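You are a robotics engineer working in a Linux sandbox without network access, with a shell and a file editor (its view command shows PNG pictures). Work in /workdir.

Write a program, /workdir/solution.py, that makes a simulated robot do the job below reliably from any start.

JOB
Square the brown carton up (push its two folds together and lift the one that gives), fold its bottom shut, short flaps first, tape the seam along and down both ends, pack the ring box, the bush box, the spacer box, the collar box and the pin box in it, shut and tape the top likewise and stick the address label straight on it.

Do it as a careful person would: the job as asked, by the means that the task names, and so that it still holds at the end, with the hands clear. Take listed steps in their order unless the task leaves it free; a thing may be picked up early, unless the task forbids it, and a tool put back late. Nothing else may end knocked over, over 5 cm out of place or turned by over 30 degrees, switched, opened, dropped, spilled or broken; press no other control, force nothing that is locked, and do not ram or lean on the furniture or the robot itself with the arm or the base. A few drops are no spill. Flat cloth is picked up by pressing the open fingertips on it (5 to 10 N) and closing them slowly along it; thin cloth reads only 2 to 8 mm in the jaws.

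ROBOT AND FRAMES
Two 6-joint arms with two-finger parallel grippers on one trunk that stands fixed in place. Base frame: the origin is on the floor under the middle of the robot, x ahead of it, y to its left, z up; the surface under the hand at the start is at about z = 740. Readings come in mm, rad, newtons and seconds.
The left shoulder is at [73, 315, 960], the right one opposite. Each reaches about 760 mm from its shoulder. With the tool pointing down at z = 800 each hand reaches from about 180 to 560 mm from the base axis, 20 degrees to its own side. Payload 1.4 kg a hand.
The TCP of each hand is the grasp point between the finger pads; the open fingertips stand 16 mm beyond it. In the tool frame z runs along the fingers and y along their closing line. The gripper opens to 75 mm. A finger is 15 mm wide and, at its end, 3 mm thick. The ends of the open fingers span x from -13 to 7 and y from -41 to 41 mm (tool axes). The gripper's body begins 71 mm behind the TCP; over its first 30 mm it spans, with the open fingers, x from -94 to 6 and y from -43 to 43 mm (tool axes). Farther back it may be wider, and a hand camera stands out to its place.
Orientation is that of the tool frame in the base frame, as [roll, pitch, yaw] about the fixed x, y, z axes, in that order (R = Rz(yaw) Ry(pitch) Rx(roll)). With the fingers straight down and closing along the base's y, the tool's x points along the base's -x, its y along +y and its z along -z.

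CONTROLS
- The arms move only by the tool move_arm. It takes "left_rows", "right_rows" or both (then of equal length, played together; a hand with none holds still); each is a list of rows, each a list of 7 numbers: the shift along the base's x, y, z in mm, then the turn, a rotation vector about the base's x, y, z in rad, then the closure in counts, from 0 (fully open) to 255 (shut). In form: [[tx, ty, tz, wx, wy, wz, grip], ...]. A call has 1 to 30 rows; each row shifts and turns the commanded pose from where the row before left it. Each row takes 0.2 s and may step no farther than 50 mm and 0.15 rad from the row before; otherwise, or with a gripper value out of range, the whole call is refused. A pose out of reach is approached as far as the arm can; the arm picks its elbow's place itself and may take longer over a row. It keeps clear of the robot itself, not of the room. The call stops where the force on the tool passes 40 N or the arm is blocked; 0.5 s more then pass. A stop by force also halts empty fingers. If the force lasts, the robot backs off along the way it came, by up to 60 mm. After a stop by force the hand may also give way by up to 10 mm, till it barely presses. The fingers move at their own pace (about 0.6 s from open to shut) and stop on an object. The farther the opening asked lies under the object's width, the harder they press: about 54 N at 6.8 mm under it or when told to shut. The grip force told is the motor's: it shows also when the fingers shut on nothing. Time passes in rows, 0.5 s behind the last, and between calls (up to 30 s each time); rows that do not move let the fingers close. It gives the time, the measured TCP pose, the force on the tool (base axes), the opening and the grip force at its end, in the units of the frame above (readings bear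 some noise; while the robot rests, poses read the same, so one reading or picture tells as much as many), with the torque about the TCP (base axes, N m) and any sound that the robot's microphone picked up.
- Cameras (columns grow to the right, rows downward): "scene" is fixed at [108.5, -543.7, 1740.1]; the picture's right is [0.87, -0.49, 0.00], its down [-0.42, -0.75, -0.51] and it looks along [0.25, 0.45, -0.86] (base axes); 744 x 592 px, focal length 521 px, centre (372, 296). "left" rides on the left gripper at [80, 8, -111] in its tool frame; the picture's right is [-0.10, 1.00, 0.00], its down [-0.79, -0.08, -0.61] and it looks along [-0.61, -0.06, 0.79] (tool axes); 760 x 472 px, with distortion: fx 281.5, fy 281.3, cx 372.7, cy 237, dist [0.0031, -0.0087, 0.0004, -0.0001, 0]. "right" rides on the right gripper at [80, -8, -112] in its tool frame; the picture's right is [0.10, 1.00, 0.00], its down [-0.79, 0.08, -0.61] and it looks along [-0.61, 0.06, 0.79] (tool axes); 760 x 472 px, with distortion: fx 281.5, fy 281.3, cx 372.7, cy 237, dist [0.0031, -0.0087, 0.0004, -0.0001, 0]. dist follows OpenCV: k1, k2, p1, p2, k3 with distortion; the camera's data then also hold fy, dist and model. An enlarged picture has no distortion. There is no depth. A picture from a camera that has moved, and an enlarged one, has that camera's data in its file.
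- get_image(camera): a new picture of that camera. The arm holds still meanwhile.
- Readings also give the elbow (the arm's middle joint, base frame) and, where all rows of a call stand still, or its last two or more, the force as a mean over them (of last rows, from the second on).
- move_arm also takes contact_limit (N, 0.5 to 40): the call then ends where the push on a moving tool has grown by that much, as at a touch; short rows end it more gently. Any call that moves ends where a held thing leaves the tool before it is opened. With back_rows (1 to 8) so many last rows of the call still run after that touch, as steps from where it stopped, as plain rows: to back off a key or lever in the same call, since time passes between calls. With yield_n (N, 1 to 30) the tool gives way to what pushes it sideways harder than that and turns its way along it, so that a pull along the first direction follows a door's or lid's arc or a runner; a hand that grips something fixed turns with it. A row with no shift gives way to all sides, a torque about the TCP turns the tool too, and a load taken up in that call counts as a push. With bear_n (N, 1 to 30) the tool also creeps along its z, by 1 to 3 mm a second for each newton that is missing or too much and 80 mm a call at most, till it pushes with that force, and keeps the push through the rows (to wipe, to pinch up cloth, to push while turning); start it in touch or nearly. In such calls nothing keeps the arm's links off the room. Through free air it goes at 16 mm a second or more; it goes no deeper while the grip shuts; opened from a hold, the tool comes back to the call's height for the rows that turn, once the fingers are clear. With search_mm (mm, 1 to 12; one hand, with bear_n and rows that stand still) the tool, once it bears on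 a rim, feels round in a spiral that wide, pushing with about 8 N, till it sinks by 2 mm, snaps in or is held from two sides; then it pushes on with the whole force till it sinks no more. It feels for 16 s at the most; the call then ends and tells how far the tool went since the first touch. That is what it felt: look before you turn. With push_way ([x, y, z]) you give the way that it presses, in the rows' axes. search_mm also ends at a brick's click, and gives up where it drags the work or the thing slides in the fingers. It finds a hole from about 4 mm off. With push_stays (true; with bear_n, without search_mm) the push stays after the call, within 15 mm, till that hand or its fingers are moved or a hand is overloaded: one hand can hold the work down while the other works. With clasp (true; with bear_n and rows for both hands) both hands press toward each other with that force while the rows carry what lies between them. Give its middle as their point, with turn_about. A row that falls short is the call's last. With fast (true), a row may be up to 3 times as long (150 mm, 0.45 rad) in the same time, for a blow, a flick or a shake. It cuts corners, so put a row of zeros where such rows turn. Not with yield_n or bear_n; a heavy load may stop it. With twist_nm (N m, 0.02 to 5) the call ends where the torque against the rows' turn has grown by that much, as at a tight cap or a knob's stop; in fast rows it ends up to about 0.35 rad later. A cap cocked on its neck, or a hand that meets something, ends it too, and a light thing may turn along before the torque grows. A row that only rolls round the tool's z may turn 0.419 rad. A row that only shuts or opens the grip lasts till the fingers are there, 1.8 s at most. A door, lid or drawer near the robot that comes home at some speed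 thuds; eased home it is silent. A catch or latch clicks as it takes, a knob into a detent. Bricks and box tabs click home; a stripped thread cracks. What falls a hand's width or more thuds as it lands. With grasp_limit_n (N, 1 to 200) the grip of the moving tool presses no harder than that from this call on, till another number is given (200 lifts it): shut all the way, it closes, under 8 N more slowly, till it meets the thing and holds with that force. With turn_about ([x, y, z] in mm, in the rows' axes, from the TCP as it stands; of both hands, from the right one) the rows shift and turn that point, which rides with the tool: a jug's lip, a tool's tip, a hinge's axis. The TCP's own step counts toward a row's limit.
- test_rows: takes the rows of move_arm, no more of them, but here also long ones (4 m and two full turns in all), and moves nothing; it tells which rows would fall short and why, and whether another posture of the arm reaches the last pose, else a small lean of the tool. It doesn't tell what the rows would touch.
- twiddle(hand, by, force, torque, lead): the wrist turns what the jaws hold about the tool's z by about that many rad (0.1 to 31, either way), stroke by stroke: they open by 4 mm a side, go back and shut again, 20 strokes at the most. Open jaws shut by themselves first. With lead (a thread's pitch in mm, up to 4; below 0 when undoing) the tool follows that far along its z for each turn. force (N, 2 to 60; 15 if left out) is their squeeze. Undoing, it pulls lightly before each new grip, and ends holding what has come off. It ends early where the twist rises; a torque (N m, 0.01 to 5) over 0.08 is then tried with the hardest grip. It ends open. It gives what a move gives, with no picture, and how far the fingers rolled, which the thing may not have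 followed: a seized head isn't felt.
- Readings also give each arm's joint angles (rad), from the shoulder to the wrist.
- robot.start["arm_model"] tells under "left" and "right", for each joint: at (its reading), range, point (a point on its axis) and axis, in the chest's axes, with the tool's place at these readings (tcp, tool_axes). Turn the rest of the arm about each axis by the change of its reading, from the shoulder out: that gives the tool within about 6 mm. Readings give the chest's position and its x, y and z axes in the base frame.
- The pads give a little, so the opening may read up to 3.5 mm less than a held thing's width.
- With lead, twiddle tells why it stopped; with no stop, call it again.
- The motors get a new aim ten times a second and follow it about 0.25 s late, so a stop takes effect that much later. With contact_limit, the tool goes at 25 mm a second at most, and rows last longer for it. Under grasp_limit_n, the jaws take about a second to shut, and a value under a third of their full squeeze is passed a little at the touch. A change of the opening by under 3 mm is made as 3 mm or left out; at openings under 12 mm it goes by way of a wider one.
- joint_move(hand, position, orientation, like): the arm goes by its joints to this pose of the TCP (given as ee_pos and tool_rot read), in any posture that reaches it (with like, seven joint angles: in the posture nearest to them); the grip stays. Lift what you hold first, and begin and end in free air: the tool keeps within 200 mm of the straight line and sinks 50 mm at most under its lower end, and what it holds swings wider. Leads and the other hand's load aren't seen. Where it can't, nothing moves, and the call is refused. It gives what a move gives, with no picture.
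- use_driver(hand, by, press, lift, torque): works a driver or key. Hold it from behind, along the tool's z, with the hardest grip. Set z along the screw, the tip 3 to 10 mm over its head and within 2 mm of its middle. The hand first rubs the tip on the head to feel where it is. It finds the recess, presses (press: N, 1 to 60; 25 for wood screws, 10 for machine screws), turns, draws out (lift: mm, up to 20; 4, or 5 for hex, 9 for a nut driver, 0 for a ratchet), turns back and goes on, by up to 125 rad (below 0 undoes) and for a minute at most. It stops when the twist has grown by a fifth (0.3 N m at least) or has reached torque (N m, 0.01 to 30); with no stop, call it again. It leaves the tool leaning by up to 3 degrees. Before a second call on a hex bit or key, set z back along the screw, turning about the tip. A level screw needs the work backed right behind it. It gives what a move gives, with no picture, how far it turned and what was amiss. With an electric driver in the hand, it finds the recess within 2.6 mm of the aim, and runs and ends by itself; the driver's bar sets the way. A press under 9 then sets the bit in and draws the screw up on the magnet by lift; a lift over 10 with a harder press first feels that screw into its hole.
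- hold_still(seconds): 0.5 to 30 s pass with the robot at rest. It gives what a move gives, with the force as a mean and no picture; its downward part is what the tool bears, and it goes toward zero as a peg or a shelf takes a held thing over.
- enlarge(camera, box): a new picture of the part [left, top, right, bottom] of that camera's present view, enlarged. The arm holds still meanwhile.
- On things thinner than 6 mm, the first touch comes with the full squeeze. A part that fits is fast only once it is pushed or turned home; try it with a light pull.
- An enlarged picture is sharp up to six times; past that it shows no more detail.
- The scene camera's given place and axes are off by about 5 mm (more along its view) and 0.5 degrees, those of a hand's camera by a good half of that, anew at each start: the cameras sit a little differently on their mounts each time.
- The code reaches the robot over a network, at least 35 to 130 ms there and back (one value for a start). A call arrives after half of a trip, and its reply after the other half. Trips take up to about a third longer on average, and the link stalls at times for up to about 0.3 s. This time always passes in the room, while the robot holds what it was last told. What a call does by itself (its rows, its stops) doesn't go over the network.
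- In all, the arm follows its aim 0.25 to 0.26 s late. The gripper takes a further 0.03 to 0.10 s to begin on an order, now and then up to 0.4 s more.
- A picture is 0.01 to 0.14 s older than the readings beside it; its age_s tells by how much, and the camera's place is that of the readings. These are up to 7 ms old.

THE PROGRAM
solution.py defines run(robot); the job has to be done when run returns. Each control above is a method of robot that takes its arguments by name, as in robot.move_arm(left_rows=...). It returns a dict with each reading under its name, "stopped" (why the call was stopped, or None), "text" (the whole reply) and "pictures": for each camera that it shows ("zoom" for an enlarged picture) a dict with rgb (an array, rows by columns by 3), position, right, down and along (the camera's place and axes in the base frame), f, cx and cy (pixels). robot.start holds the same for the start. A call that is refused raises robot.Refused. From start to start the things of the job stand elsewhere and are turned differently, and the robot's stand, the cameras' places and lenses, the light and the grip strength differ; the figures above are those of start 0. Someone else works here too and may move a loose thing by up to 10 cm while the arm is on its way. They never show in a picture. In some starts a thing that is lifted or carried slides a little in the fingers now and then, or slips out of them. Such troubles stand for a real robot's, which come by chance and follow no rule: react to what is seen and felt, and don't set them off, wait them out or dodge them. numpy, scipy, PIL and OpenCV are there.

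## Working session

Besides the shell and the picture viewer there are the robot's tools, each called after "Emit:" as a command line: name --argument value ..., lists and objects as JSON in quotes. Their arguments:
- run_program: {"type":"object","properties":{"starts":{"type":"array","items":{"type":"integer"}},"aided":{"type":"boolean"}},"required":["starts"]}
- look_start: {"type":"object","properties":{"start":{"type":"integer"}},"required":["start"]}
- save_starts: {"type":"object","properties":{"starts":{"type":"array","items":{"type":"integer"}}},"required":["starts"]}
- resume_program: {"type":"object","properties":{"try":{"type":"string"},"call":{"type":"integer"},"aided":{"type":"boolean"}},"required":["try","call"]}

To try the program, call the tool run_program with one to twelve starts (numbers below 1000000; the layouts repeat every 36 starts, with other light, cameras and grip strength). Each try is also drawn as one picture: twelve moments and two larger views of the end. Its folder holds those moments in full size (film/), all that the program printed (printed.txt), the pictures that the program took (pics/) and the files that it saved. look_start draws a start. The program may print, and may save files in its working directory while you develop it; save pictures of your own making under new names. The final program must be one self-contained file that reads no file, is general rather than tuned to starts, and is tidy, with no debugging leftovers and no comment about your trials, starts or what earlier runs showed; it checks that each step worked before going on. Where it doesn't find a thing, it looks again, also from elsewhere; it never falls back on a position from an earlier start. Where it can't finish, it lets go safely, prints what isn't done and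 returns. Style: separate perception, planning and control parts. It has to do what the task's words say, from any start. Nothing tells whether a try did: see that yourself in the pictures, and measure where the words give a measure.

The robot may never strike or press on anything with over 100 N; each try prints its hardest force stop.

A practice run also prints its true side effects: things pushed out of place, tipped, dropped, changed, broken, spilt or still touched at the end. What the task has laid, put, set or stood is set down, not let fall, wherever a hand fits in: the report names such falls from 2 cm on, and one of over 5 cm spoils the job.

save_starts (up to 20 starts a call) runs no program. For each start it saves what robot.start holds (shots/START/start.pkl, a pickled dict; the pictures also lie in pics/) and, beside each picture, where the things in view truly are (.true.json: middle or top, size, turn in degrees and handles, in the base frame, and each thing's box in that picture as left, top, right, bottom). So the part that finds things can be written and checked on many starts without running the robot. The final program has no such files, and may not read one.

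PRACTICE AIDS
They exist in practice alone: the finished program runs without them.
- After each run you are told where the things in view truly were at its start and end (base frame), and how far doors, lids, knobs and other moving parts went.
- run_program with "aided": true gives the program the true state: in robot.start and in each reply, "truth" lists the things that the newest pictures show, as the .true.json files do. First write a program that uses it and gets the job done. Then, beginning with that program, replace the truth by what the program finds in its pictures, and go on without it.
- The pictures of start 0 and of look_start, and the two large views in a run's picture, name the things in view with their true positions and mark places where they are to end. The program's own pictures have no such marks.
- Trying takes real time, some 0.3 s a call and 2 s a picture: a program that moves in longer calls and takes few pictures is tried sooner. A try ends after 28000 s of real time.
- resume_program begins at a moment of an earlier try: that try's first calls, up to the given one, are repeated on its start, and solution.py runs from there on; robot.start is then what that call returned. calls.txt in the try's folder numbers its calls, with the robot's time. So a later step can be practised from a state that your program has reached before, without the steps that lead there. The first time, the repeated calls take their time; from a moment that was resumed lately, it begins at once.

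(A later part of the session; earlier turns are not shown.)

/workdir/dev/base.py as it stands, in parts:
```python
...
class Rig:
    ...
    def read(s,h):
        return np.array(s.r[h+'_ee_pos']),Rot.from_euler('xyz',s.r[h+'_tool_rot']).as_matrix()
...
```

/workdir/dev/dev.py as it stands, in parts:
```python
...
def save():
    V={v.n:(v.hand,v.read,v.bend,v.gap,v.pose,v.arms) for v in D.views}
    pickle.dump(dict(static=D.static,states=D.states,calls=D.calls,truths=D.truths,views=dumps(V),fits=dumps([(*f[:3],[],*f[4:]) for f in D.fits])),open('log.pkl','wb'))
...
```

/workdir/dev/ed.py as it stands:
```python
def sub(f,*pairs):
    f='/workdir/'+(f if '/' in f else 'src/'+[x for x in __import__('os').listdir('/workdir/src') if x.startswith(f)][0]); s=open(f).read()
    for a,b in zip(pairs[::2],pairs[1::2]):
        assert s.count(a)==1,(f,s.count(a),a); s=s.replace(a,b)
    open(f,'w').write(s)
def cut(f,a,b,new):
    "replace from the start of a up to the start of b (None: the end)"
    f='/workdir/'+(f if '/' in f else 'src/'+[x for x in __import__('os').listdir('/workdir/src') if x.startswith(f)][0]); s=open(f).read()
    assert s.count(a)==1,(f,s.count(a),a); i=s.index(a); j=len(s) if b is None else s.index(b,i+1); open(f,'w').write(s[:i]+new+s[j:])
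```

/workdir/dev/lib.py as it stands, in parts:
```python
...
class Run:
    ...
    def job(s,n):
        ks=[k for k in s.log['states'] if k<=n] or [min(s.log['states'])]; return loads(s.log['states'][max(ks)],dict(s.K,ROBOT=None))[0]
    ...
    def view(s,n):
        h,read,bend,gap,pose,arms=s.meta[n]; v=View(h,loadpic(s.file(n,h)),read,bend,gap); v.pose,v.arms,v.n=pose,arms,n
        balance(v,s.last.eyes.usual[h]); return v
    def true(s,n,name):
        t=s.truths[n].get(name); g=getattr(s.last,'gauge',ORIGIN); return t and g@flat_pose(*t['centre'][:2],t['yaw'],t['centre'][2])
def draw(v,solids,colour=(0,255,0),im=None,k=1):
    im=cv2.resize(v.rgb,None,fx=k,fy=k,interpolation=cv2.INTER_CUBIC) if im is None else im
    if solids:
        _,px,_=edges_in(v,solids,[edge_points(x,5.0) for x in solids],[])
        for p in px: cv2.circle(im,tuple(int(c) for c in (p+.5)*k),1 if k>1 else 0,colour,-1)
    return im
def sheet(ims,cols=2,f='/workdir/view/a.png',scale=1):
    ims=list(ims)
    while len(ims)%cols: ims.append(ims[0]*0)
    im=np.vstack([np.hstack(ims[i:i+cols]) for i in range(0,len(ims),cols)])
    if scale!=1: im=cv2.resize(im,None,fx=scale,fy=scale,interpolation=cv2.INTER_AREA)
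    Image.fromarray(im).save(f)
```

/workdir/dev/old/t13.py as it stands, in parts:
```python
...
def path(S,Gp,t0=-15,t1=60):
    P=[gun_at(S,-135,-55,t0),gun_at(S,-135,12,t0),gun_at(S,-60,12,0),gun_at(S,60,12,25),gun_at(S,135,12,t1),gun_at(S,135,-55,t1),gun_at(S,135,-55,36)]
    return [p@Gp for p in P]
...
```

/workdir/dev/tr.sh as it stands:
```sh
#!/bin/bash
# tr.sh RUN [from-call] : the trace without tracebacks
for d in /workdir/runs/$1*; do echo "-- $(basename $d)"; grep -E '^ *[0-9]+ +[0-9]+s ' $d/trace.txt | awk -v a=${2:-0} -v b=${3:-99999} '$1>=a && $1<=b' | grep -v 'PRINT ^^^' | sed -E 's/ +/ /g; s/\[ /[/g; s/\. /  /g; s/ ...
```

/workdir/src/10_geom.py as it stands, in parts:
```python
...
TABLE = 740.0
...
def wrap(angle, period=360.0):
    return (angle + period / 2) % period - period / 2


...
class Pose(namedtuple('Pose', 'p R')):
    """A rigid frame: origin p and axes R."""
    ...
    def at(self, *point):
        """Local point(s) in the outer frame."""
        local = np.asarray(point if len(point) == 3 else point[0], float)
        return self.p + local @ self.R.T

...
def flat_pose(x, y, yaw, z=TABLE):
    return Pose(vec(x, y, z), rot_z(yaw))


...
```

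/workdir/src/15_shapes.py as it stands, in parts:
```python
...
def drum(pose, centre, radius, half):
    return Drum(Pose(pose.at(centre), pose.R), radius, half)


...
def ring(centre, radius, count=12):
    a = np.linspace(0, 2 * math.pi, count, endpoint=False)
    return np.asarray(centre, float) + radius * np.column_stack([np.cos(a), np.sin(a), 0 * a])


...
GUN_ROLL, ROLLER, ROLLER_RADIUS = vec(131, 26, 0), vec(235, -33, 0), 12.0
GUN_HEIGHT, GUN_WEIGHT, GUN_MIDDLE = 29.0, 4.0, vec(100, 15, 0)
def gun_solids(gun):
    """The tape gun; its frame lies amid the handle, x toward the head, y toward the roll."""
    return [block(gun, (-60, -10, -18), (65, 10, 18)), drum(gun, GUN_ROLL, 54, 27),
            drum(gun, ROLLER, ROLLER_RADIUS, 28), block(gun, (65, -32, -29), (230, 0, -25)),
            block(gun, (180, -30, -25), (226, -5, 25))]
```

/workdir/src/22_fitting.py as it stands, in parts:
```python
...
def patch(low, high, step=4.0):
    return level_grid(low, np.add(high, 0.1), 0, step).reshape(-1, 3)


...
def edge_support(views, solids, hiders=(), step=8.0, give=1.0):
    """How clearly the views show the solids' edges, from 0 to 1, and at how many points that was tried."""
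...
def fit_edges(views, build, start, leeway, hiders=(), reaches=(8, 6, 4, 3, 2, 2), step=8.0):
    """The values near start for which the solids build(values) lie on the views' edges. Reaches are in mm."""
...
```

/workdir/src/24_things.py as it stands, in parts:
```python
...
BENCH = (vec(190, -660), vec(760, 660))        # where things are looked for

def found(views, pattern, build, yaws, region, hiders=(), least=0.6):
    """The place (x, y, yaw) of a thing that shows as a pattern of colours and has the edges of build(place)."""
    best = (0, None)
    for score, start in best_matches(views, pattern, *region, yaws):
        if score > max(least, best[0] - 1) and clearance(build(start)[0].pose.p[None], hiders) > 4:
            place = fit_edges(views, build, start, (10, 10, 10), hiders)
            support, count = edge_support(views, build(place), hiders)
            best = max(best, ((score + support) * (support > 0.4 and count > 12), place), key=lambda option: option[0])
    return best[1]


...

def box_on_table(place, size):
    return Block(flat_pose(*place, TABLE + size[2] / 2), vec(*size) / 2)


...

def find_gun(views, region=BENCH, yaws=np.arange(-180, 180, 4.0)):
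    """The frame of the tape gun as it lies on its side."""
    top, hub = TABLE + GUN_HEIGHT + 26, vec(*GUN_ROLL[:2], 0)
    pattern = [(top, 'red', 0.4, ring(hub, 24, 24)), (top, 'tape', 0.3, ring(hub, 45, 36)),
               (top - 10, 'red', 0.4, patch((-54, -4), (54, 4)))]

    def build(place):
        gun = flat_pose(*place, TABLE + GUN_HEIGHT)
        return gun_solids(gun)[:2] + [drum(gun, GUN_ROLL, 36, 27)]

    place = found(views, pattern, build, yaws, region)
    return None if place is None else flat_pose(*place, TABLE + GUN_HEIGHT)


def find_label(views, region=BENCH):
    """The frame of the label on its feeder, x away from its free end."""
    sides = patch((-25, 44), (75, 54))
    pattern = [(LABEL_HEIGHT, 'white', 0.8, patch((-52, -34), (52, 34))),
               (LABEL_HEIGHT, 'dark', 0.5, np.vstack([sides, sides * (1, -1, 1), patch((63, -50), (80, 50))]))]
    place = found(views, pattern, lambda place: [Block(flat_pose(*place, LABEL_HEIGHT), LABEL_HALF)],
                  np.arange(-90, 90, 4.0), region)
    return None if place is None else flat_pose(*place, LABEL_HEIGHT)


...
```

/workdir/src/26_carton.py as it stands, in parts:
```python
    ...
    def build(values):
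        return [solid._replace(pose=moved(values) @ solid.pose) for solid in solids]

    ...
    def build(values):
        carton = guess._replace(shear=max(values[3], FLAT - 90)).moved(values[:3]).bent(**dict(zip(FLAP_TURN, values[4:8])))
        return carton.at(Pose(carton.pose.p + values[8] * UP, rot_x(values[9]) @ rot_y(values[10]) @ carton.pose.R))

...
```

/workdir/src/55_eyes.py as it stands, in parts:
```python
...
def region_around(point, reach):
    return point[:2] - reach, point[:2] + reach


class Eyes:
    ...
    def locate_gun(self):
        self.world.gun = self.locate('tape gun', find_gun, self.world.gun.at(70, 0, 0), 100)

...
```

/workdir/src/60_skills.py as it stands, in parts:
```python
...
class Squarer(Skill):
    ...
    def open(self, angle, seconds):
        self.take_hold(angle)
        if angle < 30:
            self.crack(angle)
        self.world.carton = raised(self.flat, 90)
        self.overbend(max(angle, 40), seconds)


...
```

Emit:
resume_program --try "076_start1" --call 289 --aided true

```text
start 1: the program ran to its end; ended at 552 s after 25 calls; force stops 0; side effects: order carton left is still touched; order gun is still touched; picture: runs/077_start1/film.png
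truly, at the start (base frame, mm): brown carton middle [441.0, 65.0, 742.0], turned -90.0 degrees; ring box middle [463.0, 315.0, 760.0], turned 2.0 degrees; brown carton inside top [397.0, 65.0, 828.0], turned -90.0 degrees; bush box middle [372.0, 427.0, 757.0], turned 162.0 degrees; spacer box middle [546.0, 300.0, 755.0], turned 70.0 degrees; collar box middle [467.0, 410.0, 756.0], turned 5.0 degrees; pin box middle [531.0, -488.0, 754.0], turned 36.0 degrees; address label middle [664.0, 286.0, 815.0], turned -88.0 degrees; brown carton back bottom flap middle [347.0, -105.0, 752.0], turned to 0.0 degrees (shut 90.0, open 0.0); brown carton front bottom flap middle [347.0, 65.0, 742.0], turned to 0.0 degrees (shut 90.0, open 0.0); brown carton right bottom flap middle [350.0, -140.0, 745.0], turned to -0.0 degrees (shut 90.0, open 0.0); brown carton left bottom flap middle [352.0, 100.0, 749.0], turned to 0.0 degrees (shut 90.0, open 0.0); brown carton back wall middle [440.0, -105.0, 752.0], turned to 178.0 degrees (shut 90.0, open 0.0); brown carton left wall middle [441.0, 100.0, 749.0], turned to 2.0 degrees (shut 90.0, open 0.0); brown carton back top flap middle [534.0, -106.0, 752.0], turned to 0.0 degrees (shut 90.0, open 0.0); brown carton front top flap middle [535.0, 64.0, 742.0], turned to 0.0 degrees (shut 90.0, open 0.0)
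truly, at the end (base frame, mm): brown carton middle [437.0, -182.0, 878.0], turned -43.0 degrees; ring box middle [376.0, 533.0, 760.0], turned 1.0 degrees; brown carton inside top [496.0, -118.0, 922.0], turned -43.0 degrees; bush box middle [372.0, 427.0, 757.0], turned 162.0 degrees; spacer box middle [546.0, 300.0, 755.0], turned 70.0 degrees; collar box middle [467.0, 410.0, 756.0], turned 5.0 degrees; pin box middle [531.0, -488.0, 754.0], turned 36.0 degrees; address label middle [664.0, 286.0, 815.0], turned -88.0 degrees; brown carton left wall middle [407.0, -36.0, 876.0], turned to 89.4 degrees (shut 90.0, open 0.0); brown carton left bottom flap middle [438.0, -65.0, 921.0], turned to 92.9 degrees (shut 90.0, open 0.0); red tape gun middle [658.0, -269.0, 1033.0], turned 139.0 degrees; brown carton left top flap middle [408.0, -37.0, 787.0], turned to 1.2 degrees (shut 90.0, open 0.0); brown carton back bottom flap middle [533.0, -79.0, 956.0], turned to 49.5 degrees (shut 90.0, open 0.0); brown carton front bottom flap middle [459.0, -158.0, 956.0], turned to 49.1 degrees (shut 90.0, open 0.0); brown carton back wall middle [556.0, -55.0, 878.0], turned to 90.6 degrees (shut 90.0, open 0.0); brown carton back top flap middle [556.0, -56.0, 784.0], turned to 0.2 degrees (shut 90.0, open 0.0)
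truly, parts that move: brown carton back bottom flap turns from 90 (shut) to 0 (open) degrees: 0 at the start, 0 to 49.5 on the way, 49.5 at the end; brown carton front bottom flap turns from 90 (shut) to 0 (open) degrees: 0 at the start, 0 to 49.1 on the way, 49.1 at the end; brown carton right bottom flap turns from 90 (shut) to 0 (open) degrees: -0 at the start, -0 to 93.5 on the way, 93.5 at the end; brown carton left bottom flap turns from 90 (shut) to 0 (open) degrees: 0 at the start, 0 to 92.9 on the way, 92.9 at the end; brown carton back wall turns from 90 (shut) to 0 (open) degrees: 178 at the start, 88.9 to 178 on the way, 90.6 at the end; brown carton left wall turns from 90 (shut) to 0 (open) degrees: 2 at the start, 2 to 91.1 on the way, 89.4 at the end; brown carton back top flap turns from 90 (shut) to 0 (open) degrees: 0 at the start, 0 to 0.2 on the way, 0.2 at the end; brown carton front top flap turns from 90 (shut) to 0 (open) degrees: 0 at the start, 0 to 0.4 on the way, 0.4 at the end
Traceback (most recent call last):
  File "solution.py", line 3138, in run
    extra(job)
    ~~~~~^^^^^
  File "solution.py", line 3191, in extra
    raise RuntimeError('end')
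RuntimeError: end
```

```bash
cd /workdir && dev/tr.sh 077_start1 | cut -c1-200; ls runs/077_start1/pics; cat dev/zm.py
```

```text
-- 077_start1
 294 518s red tape gun [407.3 -422.9 769 ] -88 err [4.1 3.6 0 ] 1.7 tilt 0
 294 518s > pick right lean 0 gap 50 [407.3 -422.9 769 ]/-88 4.0 [426.1 -522.2 769 ]
 301 530s gap 21.8
 309 546s roll (-134.7, -75, -15.0) (2.4499999999999997, 0) [-134.7 -0.7 -79.7]
 310 548s roll (-134.7, -75, -15.0) (4.55, 0) [-135.6 -1.4 -79.3]
 311 549s roll (-134.7, -75, -15.0) (7, 0) [-136.1 -0.5 -79.9]
 312 552s ! heard: rip
 312 552s roll (-134.7, -10, -15.0) (7, 0) [-134.2 -1.4 -20.8]
 314 552s RESULT open 7 True
 314 552s PRINT Traceback (most recent call last):
335_right.json
335_right.png
340_right.json
340_right.png
352_right.json
352_right.png
360_right.json
360_right.png
361_zoom.json
361_zoom.png
import sys,glob,numpy as np,cv2
from PIL import Image
# zm.py RUN kind first last cols width [step]
d=sorted(glob.glob('/workdir/runs/%s*'%sys.argv[1]))[0]; F=sorted(glob.glob(d+'/pics/*_%s.png'%sys.argv[2]),key=lambda f:int(f.split('/')[-1].split('_')[0])); print(len(F))
a,b,cols,w=map(int,sys.argv[3:7]); F=F[a:b:int(sys.argv[7]) if len(sys.argv)>7 else 1]; ims=[]
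for f in F:
    im=np.array(Image.open(f).convert('RGB')); im=cv2.resize(im,(w,int(w*(0.8 if sys.argv[2] in('zoom','scene') else 0.62))),interpolation=cv2.INTER_AREA); cv2.putText(im,f.split('/')[-1][:-4],(4,14),0,0.45,(255,255,0),1); ims.append(im)
while len(ims)%cols: ims.append(ims[0]*0)
Image.fromarray(np.vstack([np.hstack(ims[i:i+cols]) for i in range(0,len(ims),cols)])).save('/workdir/view/a.png')
```

```bash
cd /workdir && python3 -c "
from PIL import Image
a=Image.open('runs/077_start1/pics/360_right.png'); b=Image.open('runs/077_start1/pics/361_zoom.png'); b=b.resize((int(b.width*472/b.height),472))
S=Image.new('RGB',(a.width+b.width,472)); S.paste(a,(0,0)); S.paste(b,(a.width,0)); S.save('view/a.png')"
```

```text
(no output)
```

View /workdir/view/a.png

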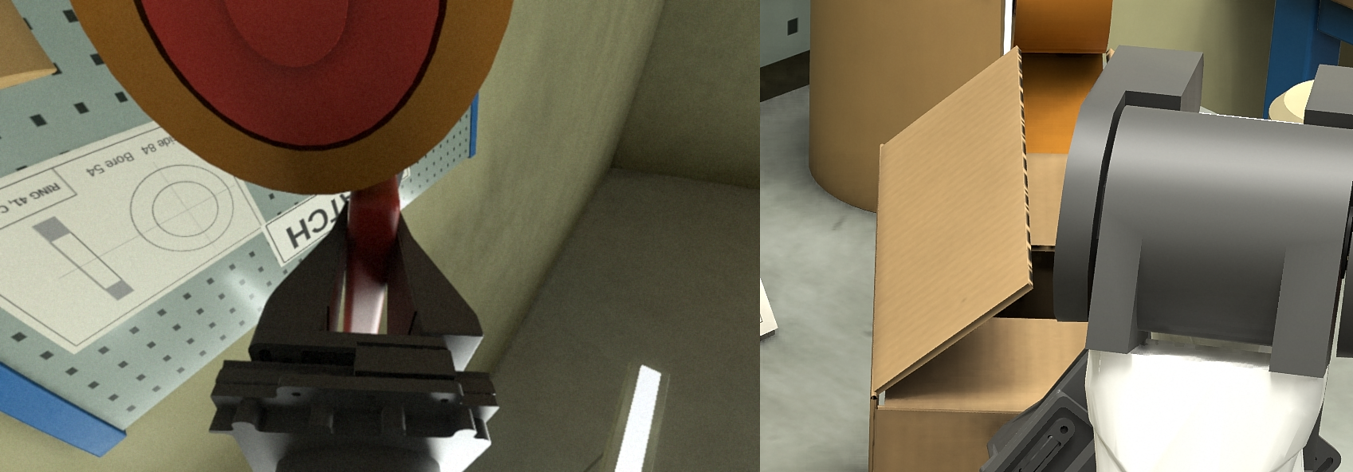

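```bash
cd /workdir && cat dev/lib.py; cat src/22_fitting.py
```

```text
import glob,json
from PIL import Image
for _f in sorted(glob.glob('/workdir/src/*.py')): exec(compile(open(_f).read(),_f,'exec'))
LAST=99;RESUME=''
exec(open('/workdir/dev/dev.py').read())
def loadpic(f):
    p=json.load(open(f[:-4]+'.json')); p['rgb']=np.array(Image.open(f).convert('RGB')); return p
class Run:
    def __init__(s,name):
        d=glob.glob('/workdir/runs/%s'%name if 'start' in name else '/workdir/runs/%s_*'%name); assert len(d)==1,d
        s.dir=d[0]; s.log=pickle.load(open(s.dir+'/log.pkl','rb')); s.meta=loads(s.log['views']); s.fits=loads(s.log['fits']); s.K=loads(s.log['static']) if s.log['static'] else {}
        s.truths=s.log['truths']; s.calls={c[0]:c for c in s.log['calls']}; s.last=s.job(10**6); s.first=min(s.calls)-1
    def job(s,n):
        ks=[k for k in s.log['states'] if k<=n] or [min(s.log['states'])]; return loads(s.log['states'][max(ks)],dict(s.K,ROBOT=None))[0]
    def file(s,n,cam='*'):
        F=sorted((f for f in glob.glob(s.dir+'/pics/*.png') if f.endswith(('left.png','right.png'))),key=lambda f:int(f.split('/')[-1].split('_')[0]))
        return dict(zip(sorted(s.meta)[::-1],F[::-1]))[n]
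    def view(s,n):
        h,read,bend,gap,pose,arms=s.meta[n]; v=View(h,loadpic(s.file(n,h)),read,bend,gap); v.pose,v.arms,v.n=pose,arms,n
        balance(v,s.last.eyes.usual[h]); return v
    def true(s,n,name):
        t=s.truths[n].get(name); g=getattr(s.last,'gauge',ORIGIN); return t and g@flat_pose(*t['centre'][:2],t['yaw'],t['centre'][2])
def draw(v,solids,colour=(0,255,0),im=None,k=1):
    im=cv2.resize(v.rgb,None,fx=k,fy=k,interpolation=cv2.INTER_CUBIC) if im is None else im
    if solids:
        _,px,_=edges_in(v,solids,[edge_points(x,5.0) for x in solids],[])
        for p in px: cv2.circle(im,tuple(int(c) for c in (p+.5)*k),1 if k>1 else 0,colour,-1)
    return im
def sheet(ims,cols=2,f='/workdir/view/a.png',scale=1):
    ims=list(ims)
    while len(ims)%cols: ims.append(ims[0]*0)
    im=np.vstack([np.hstack(ims[i:i+cols]) for i in range(0,len(ims),cols)])
    if scale!=1: im=cv2.resize(im,None,fx=scale,fy=scale,interpolation=cv2.INTER_AREA)
    Image.fromarray(im).save(f)


# =============================================================================
# Perception: colours, and shapes fitted to edges
# =============================================================================

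HUES = {'card': (-51, 22, 0.17, 0.62), 'tape': (-60, 20, 0.55, 3), 'yellow': (-80, 20, 0.6, 3),
        'red': (-4, 22, 0.45, 3), 'blue': (142, 28, 0.35, 3), 'green': (-157, 28, 0.35, 3)}     # hue, give, saturations


def ramp(values, low, high):
    return np.clip((values - low) / (high - low), 0, 1)


def raw_tints(view):
    """Red to green, blue to green and brightness of each pixel, as logarithms."""
    red, green, blue = cv2.split(np.log(cv2.GaussianBlur(view.rgb, (0, 0), 0.8).astype(np.float32) + 6))
    return cv2.merge([red - green, blue - green, green])


def table_samples(view):
    """The tints of pixels that may show bare table."""
    pixels = np.mgrid[4:view.rgb.shape[1]:6, 4:view.rgb.shape[0]:6].reshape(2, -1).T
    places, tints = view.on_level(pixels, TABLE), sample(raw_tints(view), pixels)
    return tints[view.shows(pixels) & (np.abs(places[:, 0] - 450) < 200) & (np.abs(places[:, 1]) < 560)
                 & (np.hypot(tints[:, 0], tints[:, 1] + 0.08) < 0.25)]


def table_tint(views):
    return np.median(np.vstack([table_samples(view) for view in views]), axis=0)


def balance(view, usual):
    """Measure the view's tints from the table's, which is about the usual one."""
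    samples, grey = table_samples(view), usual
    for width in (1.5, 1.0, 0.8, 0.8):
        weights = np.exp(-0.5 * (((samples - grey) / (width * vec(0.07, 0.08, 0.2))) ** 2).sum(axis=1))
        grey = (weights @ samples + 10 * usual) / (weights.sum() + 10)
    view.tints = raw_tints(view) - grey.astype(np.float32)
    view.shades = cv2.GaussianBlur(view.rgb.astype(np.float32), (0, 0), 0.6) / np.float32(math.exp(grey[2]))


def likeness(tints, colour):
    """How much tints are of the named colour, from 0 to 1."""
    saturation, light = np.hypot(tints[..., 0], tints[..., 1]), tints[..., 2]
    if colour == 'white':
        return ramp(saturation, 0.22, 0.12) * ramp(light, 0.08, 0.25)
    if colour == 'dark':
        return ramp(saturation, 0.4, 0.25) * ramp(light, -0.25, -0.45)
    if colour == 'table':
        return ramp(saturation, 0.13, 0.08) * ramp(np.abs(light + 0.08), 0.38, 0.28)
    hue, give, least, most = HUES[colour]
    off = np.abs(wrap(np.degrees(np.arctan2(tints[..., 1], tints[..., 0])) - hue))
    return ramp(off, 1.4 * give, 0.7 * give) * ramp(saturation, 0.7 * least, 1.2 * least) * ramp(saturation, 1.2 * most, 0.85 * most)


def hidden(eye, points, solids):
    """Which of the points the solids hide from the eye."""
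    out = np.zeros(points.shape[:-1], bool)
    short = 1 - 2.5 / np.linalg.norm(points - eye, axis=-1)
    for solid in (solid for solid in solids if not isinstance(solid, Relief)):
        half = solid.half if isinstance(solid, Block) else vec(0.85 * solid.radius, 0.85 * solid.radius, solid.half)
        half, start = half - np.minimum(0.6, half / 2), solid.pose.local(eye)
        way = solid.pose.local(points) - start
        way[np.abs(way) < 1e-9] = 1e-9
        a, b = (-half - start) / way, (half - start) / way
        out |= np.maximum(np.minimum(a, b).max(axis=-1), 0) < np.minimum(np.maximum(a, b).min(axis=-1), short)
    return out


def colour_at(views, points, colour, hiders=(), unseen=0.0):
    """The mean likeness to a colour of each point, over the views that show it."""
    total, weight = np.full(points.shape[:-1], 0.02 * unseen), np.full(points.shape[:-1], 0.02)
    for view in views:
        pixels, sight = view.project(points), view.pose.p - points
        distance = np.linalg.norm(sight, axis=-1)
        good = view.shows(pixels) * ramp(sight[..., 2] / distance, 0.2, 0.8) * np.minimum(400 / distance, 1.3)
        good *= ~hidden(view.pose.p, points, hiders + view.arms) if hiders else 1
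        total += good * likeness(sample(view.tints, pixels), colour)
        weight += good
    return total / weight


def level_grid(low, high, z, step):
    x, y = np.mgrid[low[0]:high[0]:step, low[1]:high[1]:step]
    return np.stack([x, y, np.full(x.shape, float(z))], axis=-1)


def patch(low, high, step=4.0):
    return level_grid(low, np.add(high, 0.1), 0, step).reshape(-1, 3)


def frame_around(half_x, half_y):
    """Points in a band round a rectangle."""
    points = patch((-half_x - 13, -half_y - 13), (half_x + 13, half_y + 13))
    return points[(np.abs(points[:, 0]) > half_x + 4) | (np.abs(points[:, 1]) > half_y + 4)]


def best_matches(views, pattern, low, high, yaws, count=5, step=3.0):
    """The places (x, y, yaw) between low and high where the table best shows a pattern.

    The pattern lists patches: their height, colour, weight and points."""
    border = step * int(max(np.linalg.norm(points, axis=1).max() for *_, points in pattern) / step + 2)
    grid = {z: level_grid(np.subtract(low, border), np.add(high, border), z, step) for z, *_ in pattern}
    maps = {key: colour_at(views, grid[key[0]], key[1]).astype(np.float32) for key in {part[:2] for part in pattern}}
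    reach, scores = int(border / step), []
    for yaw in yaws:
        score = 0
        for z, colour, weight, points in pattern:
            stencil = np.zeros((2 * reach + 1,) * 2, np.float32)
            np.add.at(stencil, tuple(np.rint(points @ rot_z(yaw).T / step + reach).astype(int).T[:2]), weight / len(points))
            score = score + cv2.matchTemplate(maps[z, colour], stencil, cv2.TM_CCORR)
        scores.append(score)
    best, turn = np.max(scores, axis=0), np.argmax(scores, axis=0)
    peaks = np.argwhere(best == ndimage.maximum_filter(best, int(40 / step)))
    peaks = sorted(map(tuple, peaks), key=lambda peak: -best[peak])[:count]
    return [(best[peak], vec(low[0] + step * peak[0], low[1] + step * peak[1], yaws[turn[peak]])) for peak in peaks]


def edge_points(solid, step):
    """Points on a solid's edges in its own frame, each with its edge's way, its two faces and its least width."""
    if isinstance(solid, Drum):
        out = ring((0, 0, 0), 1.0, int(6.3 * solid.radius / step))
        return np.array([np.r_[solid.radius * way + solid.half * UP, np.cross(UP, way), UP, way, 20] for way in out])
    return block_edge_points(tuple(solid.half), step)


@lru_cache(None)
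def block_edge_points(half, step):
    rows, ways = [], np.eye(3)
    for axis, first, second in product(range(3), (1, -1), (1, -1)):
        a, b = ways[(axis + 1) % 3] * first, ways[(axis + 2) % 3] * second
        if half[axis] > 5:
            width = 2 * min(half[(axis + 1) % 3], half[(axis + 2) % 3])
            rows += [np.r_[(a + b) * half + t * ways[axis], ways[axis], a, b, width]
                     for t in np.linspace(4 - half[axis], half[axis] - 4, int(2 * half[axis] / step) + 1)]
    return np.array(rows)


def edges_in(view, solids, samples, hiders):
    """Which of the solids' edge points the view shows, with their pixels and the ways across them."""
    points, ways, facing = [], [], []
    for solid, rows in zip(solids, samples):
        sight = solid.pose.local(view.pose.p) - rows[:, :3]
        first, second = (sight * rows[:, 6:9]).sum(axis=1) > 0, (sight * rows[:, 9:12]).sum(axis=1) > 0
        facing.append((first != second) | (first & (rows[:, 12] > 15)))
        points.append(solid.pose.at(rows[:, :3]))
        ways.append(rows[:, 3:6] @ solid.pose.R.T)
    points, ways = np.vstack(points), np.vstack(ways)
    pixels = view.project(points)
    index = np.flatnonzero(np.concatenate(facing) & view.shows(pixels))
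    index = index[~hidden(view.pose.p, points[index], list(solids) + list(hiders) + view.arms)]
    along = view.project(points[index] + ways[index]) - pixels[index]
    across = along[:, ::-1] * (1, -1) / (np.linalg.norm(along, axis=1, keepdims=True) + 1e-9)
    return index, pixels[index], across


def edge_strengths(view, pixels, across, offsets):
    """How sharply the colour changes across an edge at each of the offsets from it."""
    line = pixels[:, None] + across[:, None] * offsets[:, None]
    along = across[:, None, ::-1] * (1, -1)
    change = sum(sample(view.shades, line + t * along + across[:, None]) - sample(view.shades, line + t * along - across[:, None])
                 for t in (-2, 0, 2))
    return np.linalg.norm(change, axis=-1) / 3 * view.shows(line)


def edge_support(views, solids, hiders=(), step=8.0, give=1.0):
    """How clearly the views show the solids' edges, from 0 to 1, and at how many points that was tried."""
    samples, found = [edge_points(solid, step) for solid in solids], [np.zeros(0)]
    for view in views:
        _, pixels, across = edges_in(view, solids, samples, hiders)
        found.append(ramp(edge_strengths(view, pixels, across, give * vec(-1, 0, 1)).max(axis=1), 0.04, 0.2))
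    found = np.concatenate(found)
    return found.sum() / (len(found) + 3), len(found)


def fit_edges(views, build, start, leeway, hiders=(), reaches=(8, 6, 4, 3, 2, 2), step=8.0):
    """The values near start for which the solids build(values) lie on the views' edges. Reaches are in mm."""
    values, leeway = np.array(start, float), np.asarray(leeway, float)
    samples = [edge_points(solid, step) for solid in build(values)]

    def points_for(trial):
        return np.vstack([solid.pose.at(rows[:, :3]) for solid, rows in zip(build(trial), samples)])

    for reach in reaches:
        solids, points = build(values), points_for(values)
        moved = np.array([points_for(values + nudge) for nudge in 0.1 * np.eye(len(values))])
        rates, misses, weights, widths = [], [], [], []
        for view in views:
            index, pixels, across = edges_in(view, solids, samples, hiders)
            if len(index) < 4:
                continue
            width = max(2.0, reach * view.f / np.median(view.pose.local(points[index])[:, 2]))
            offsets = np.linspace(-width, width, 2 * int(width * 2) + 1)
            strength = edge_strengths(view, pixels, across, offsets)
            inner = strength[:, 1:-1]
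            peaks = (inner >= strength[:, :-2]) & (inner > strength[:, 2:])
            merit = peaks * ramp(inner, 0.04, 0.3) * np.exp(-(offsets[1:-1] / width) ** 2)
            rows, best = np.arange(len(index)), merit.argmax(axis=1)
            a, b, c = (strength[rows, best + k] for k in range(3))
            misses.append(offsets[best + 1] + (offsets[1] - offsets[0]) * np.clip((c - a) / (2 * (2 * b - a - c) + 1e-9), -1, 1))
            rates.append(10 * ((view.project(moved[:, index]) - pixels) * across).sum(axis=-1).T)
            weights.append(merit[rows, best])
            widths.append(np.full(len(index), width))
        if not rates:
            break
        rates, misses, weights, widths = (np.concatenate(part) for part in (rates, misses, weights, widths))
        change = np.zeros(len(values))
        for _ in range(4):
            trust = 0.1 * weights / (1 + (3 * (misses - rates @ change) / widths) ** 2)
            change = np.linalg.solve(rates.T @ (rates * trust[:, None]) + np.diag(leeway ** -2),
                                     rates.T @ (trust * misses) + (start - values) / leeway ** 2)
        values += change
    return values
```

```bash
cd /workdir && cat > dev/t28.py <<'EOF'
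exec(open('/workdir/dev/lib.py').read())
ims=[]
for name,n in (('076',263),('076',268),('076',273),('075',263)):
    r=Run(name); v=r.view(n); g=r.job(n).world.gun
    t=r.true(n,'red tape gun'); 
    im=draw(v,gun_solids(g),(0,255,0)); 
    ims.append(im)
sheet(ims,2)
EOF
python3 dev/t28.py
```

```text
(no output)
```

View /workdir/view/a.png

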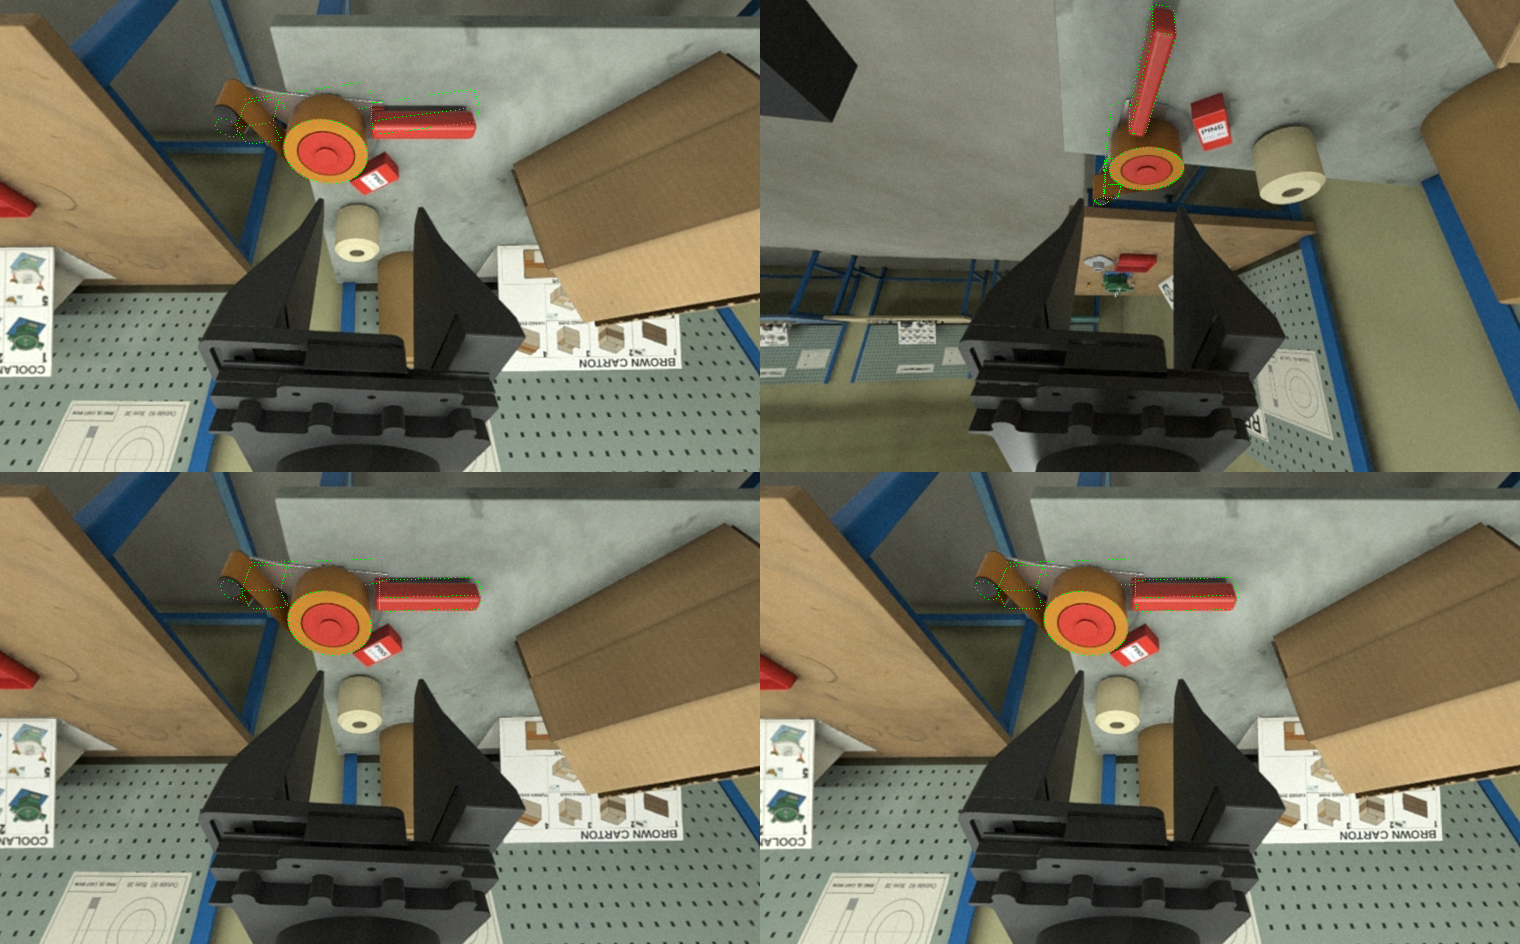

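```bash
cd /workdir && cat > /tmp/e.py <<'EOF'
exec(open('/workdir/dev/ed.py').read())
sub('24','''def found(views, pattern, build, yaws, region, hiders=(), least=0.6):''','''def found(views, pattern, build, yaws, region, hiders=(), least=0.6, turns=(0,)):''',
'''            place = fit_edges(views, build, start, (10, 10, 10), hiders)
            support, count = edge_support(views, build(place), hiders)
            best = max(best, ((score + support) * (support > 0.4 and count > 12), place), key=lambda option: option[0])
''','''            for turn in turns:
                place = fit_edges(views, build, start + (0, 0, turn), (10, 10, 10), hiders)
                support, count = edge_support(views, build(place), hiders)
                best = max(best, ((score + support) * (support > 0.4 and count > 12), place), key=lambda option: option[0])
''')
cut('24','def find_gun','def find_label','''def find_gun(views, region=BENCH):
    """The frame of the tape gun as it lies on its side."""
    top = TABLE + GUN_HEIGHT + 26
    pattern = [(top, 'red', 0.4, ring((0, 0, 0), 24, 24)), (top, 'tape', 0.3, ring((0, 0, 0), 45, 36)),
               (top - 10, 'red', 0.4, patch((-54, -4), (54, 4)) - GUN_ROLL)]

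    def frame(place):
        return flat_pose(*place, TABLE + GUN_HEIGHT) @ Pose(-GUN_ROLL, np.eye(3))

    place = found(views, pattern, lambda place: gun_faces(frame(place)), np.arange(-180, 180, 4.0), region, turns=(0, -4, 4, -8, 8))
    return None if place is None else frame(place)


''')
sub('24','''def box_on_table''','''def gun_faces(gun):
    """The parts of the gun that show clear edges."""
    return gun_solids(gun)[:3] + [drum(gun, GUN_ROLL, 36, 27)]


def box_on_table''')
sub('55',"self.world.gun.at(70, 0, 0), 100)","self.world.gun.at(90, 10, 0), 100)")
EOF
python3 /tmp/e.py && cat > dev/t28.py <<'EOF'
exec(open('/workdir/dev/lib.py').read())
import re
for d in sorted(glob.glob('/workdir/runs/0[67]*')):
    if not os.path.exists(d+'/trace.txt') or not os.path.exists(d+'/log.pkl'): continue
    ns=[int(l.split()[0]) for l in open(d+'/trace.txt') if 'red tape gun' in l and 'err' in l]
    if not ns: continue
    try: r=Run(d.split('/')[-1])
    except Exception as e: print(d,'skip',repr(e)[:50]); continue
    for n in ns:
        try: v=r.view(n)
        except Exception as e: continue
        old=r.job(n).world.gun; t0=time.process_time(); g=find_gun([v],region_around(old.at(90,10,0),130)); t=r.true(n,'red tape gun')
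        print(d[-12:],n,*[(x.at(93,17.5,0)-t.p,round(wrap(x.yaw-t.yaw,180),1)) if x else None for x in (old,g)],'%.1fs'%(time.process_time()-t0))
EOF
python3 dev/t28.py
```

```text
s/062_start0 86 (array([-4.7, -0.6,  0. ]), 0.9) (array([-6.6, -0.1,  0. ]), 0.8) 0.4s
s/062_start1 86 (array([-0.3,  2.4,  0. ]), 0.3) (array([-0.8,  2. ,  0. ]), 0.1) 0.4s
s/062_start6 122 (array([-5.5, -1.8,  0. ]), -0.7) (array([-5.8, -2.2,  0. ]), -0.9) 0.4s
s/063_start0 104 (array([-6.1, -2.4,  0. ]), -0.5) (array([-6.7, -2.4,  0. ]), -0.6) 0.4s
s/063_start1 86 (array([-0.5,  2.2,  0. ]), 0.3) (array([-1.3,  1.6,  0. ]), 0.0) 0.4s
s/063_start1 235 (array([1.1, 2.9, 0. ]), 5.7) (array([3.4, 3.3, 0. ]), 1.4) 0.4s
/063_start20 160 (array([-4.4,  3. ,  0. ]), 0.8) (array([-5.7,  1.5,  0. ]), 0.1) 0.4s
/063_start20 304 (array([2.4, 3.6, 0. ]), 0.6) (array([2.3, 4. , 0. ]), 0.4) 0.4s
s/063_start6 123 (array([-4.5, -0.7,  0. ]), -0.6) (array([-4.9, -1. ,  0. ]), -0.8) 0.4s
s/063_start6 255 (array([-2.3,  1.2,  0. ]), 1.2) (array([-3.1,  1.4,  0. ]), 0.7) 0.4s
s/067_start1 293 (array([-0.7,  2.6,  0. ]), 8.5) (array([3.6, 4.2, 0. ]), 1.4) 0.4s
s/067_start1 303 (array([3.6, 3.1, 0. ]), 2.4) (array([3.5, 3.2, 0. ]), 2.2) 0.4s
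s/067_start1 321 (array([0.5, 2.4, 0. ]), 7.6) (array([3.5, 3.2, 0. ]), 1.5) 0.4s
s/067_start1 426 (array([3.3, 4. , 0. ]), 1.6) (array([3.6, 3.8, 0. ]), 0.1) 0.4s
s/071_start1 258 (array([4. , 4.1, 0. ]), 1.2) (array([3.6, 3.9, 0. ]), 1.1) 0.4s
s/073_start1 258 (array([3.9, 4.2, 0. ]), 1.5) (array([3.2, 4.2, 0. ]), 1.2) 0.5s
s/074_start1 258 (array([3.6, 3.8, 0. ]), 1.9) (array([3.2, 3.6, 0. ]), 1.7) 0.5s
s/075_start1 263 (array([3.7, 3.5, 0. ]), 2.2) (array([3.8, 3.6, 0. ]), 1.7) 0.5s
s/076_start1 263 (array([-1. ,  2.2,  0. ]), 8.7) (array([3.7, 3.5, 0. ]), 0.4) 0.5s
s/076_start1 268 (array([ 2.9, -1.2,  0. ]), 0.6) (array([ 2.9, -1.2,  0. ]), 0.6) 0.5s
s/076_start1 273 (array([4. , 3.2, 0. ]), 2.2) (array([4. , 3.3, 0. ]), 1.9) 0.5s
s/076_start1 289 (array([3.5, 3.1, 0. ]), 2.9) (array([3. , 3.3, 0. ]), 1.5) 0.5s
s/077_start1 294 (array([4.1, 3.6, 0. ]), 1.7) None 0.8s
```

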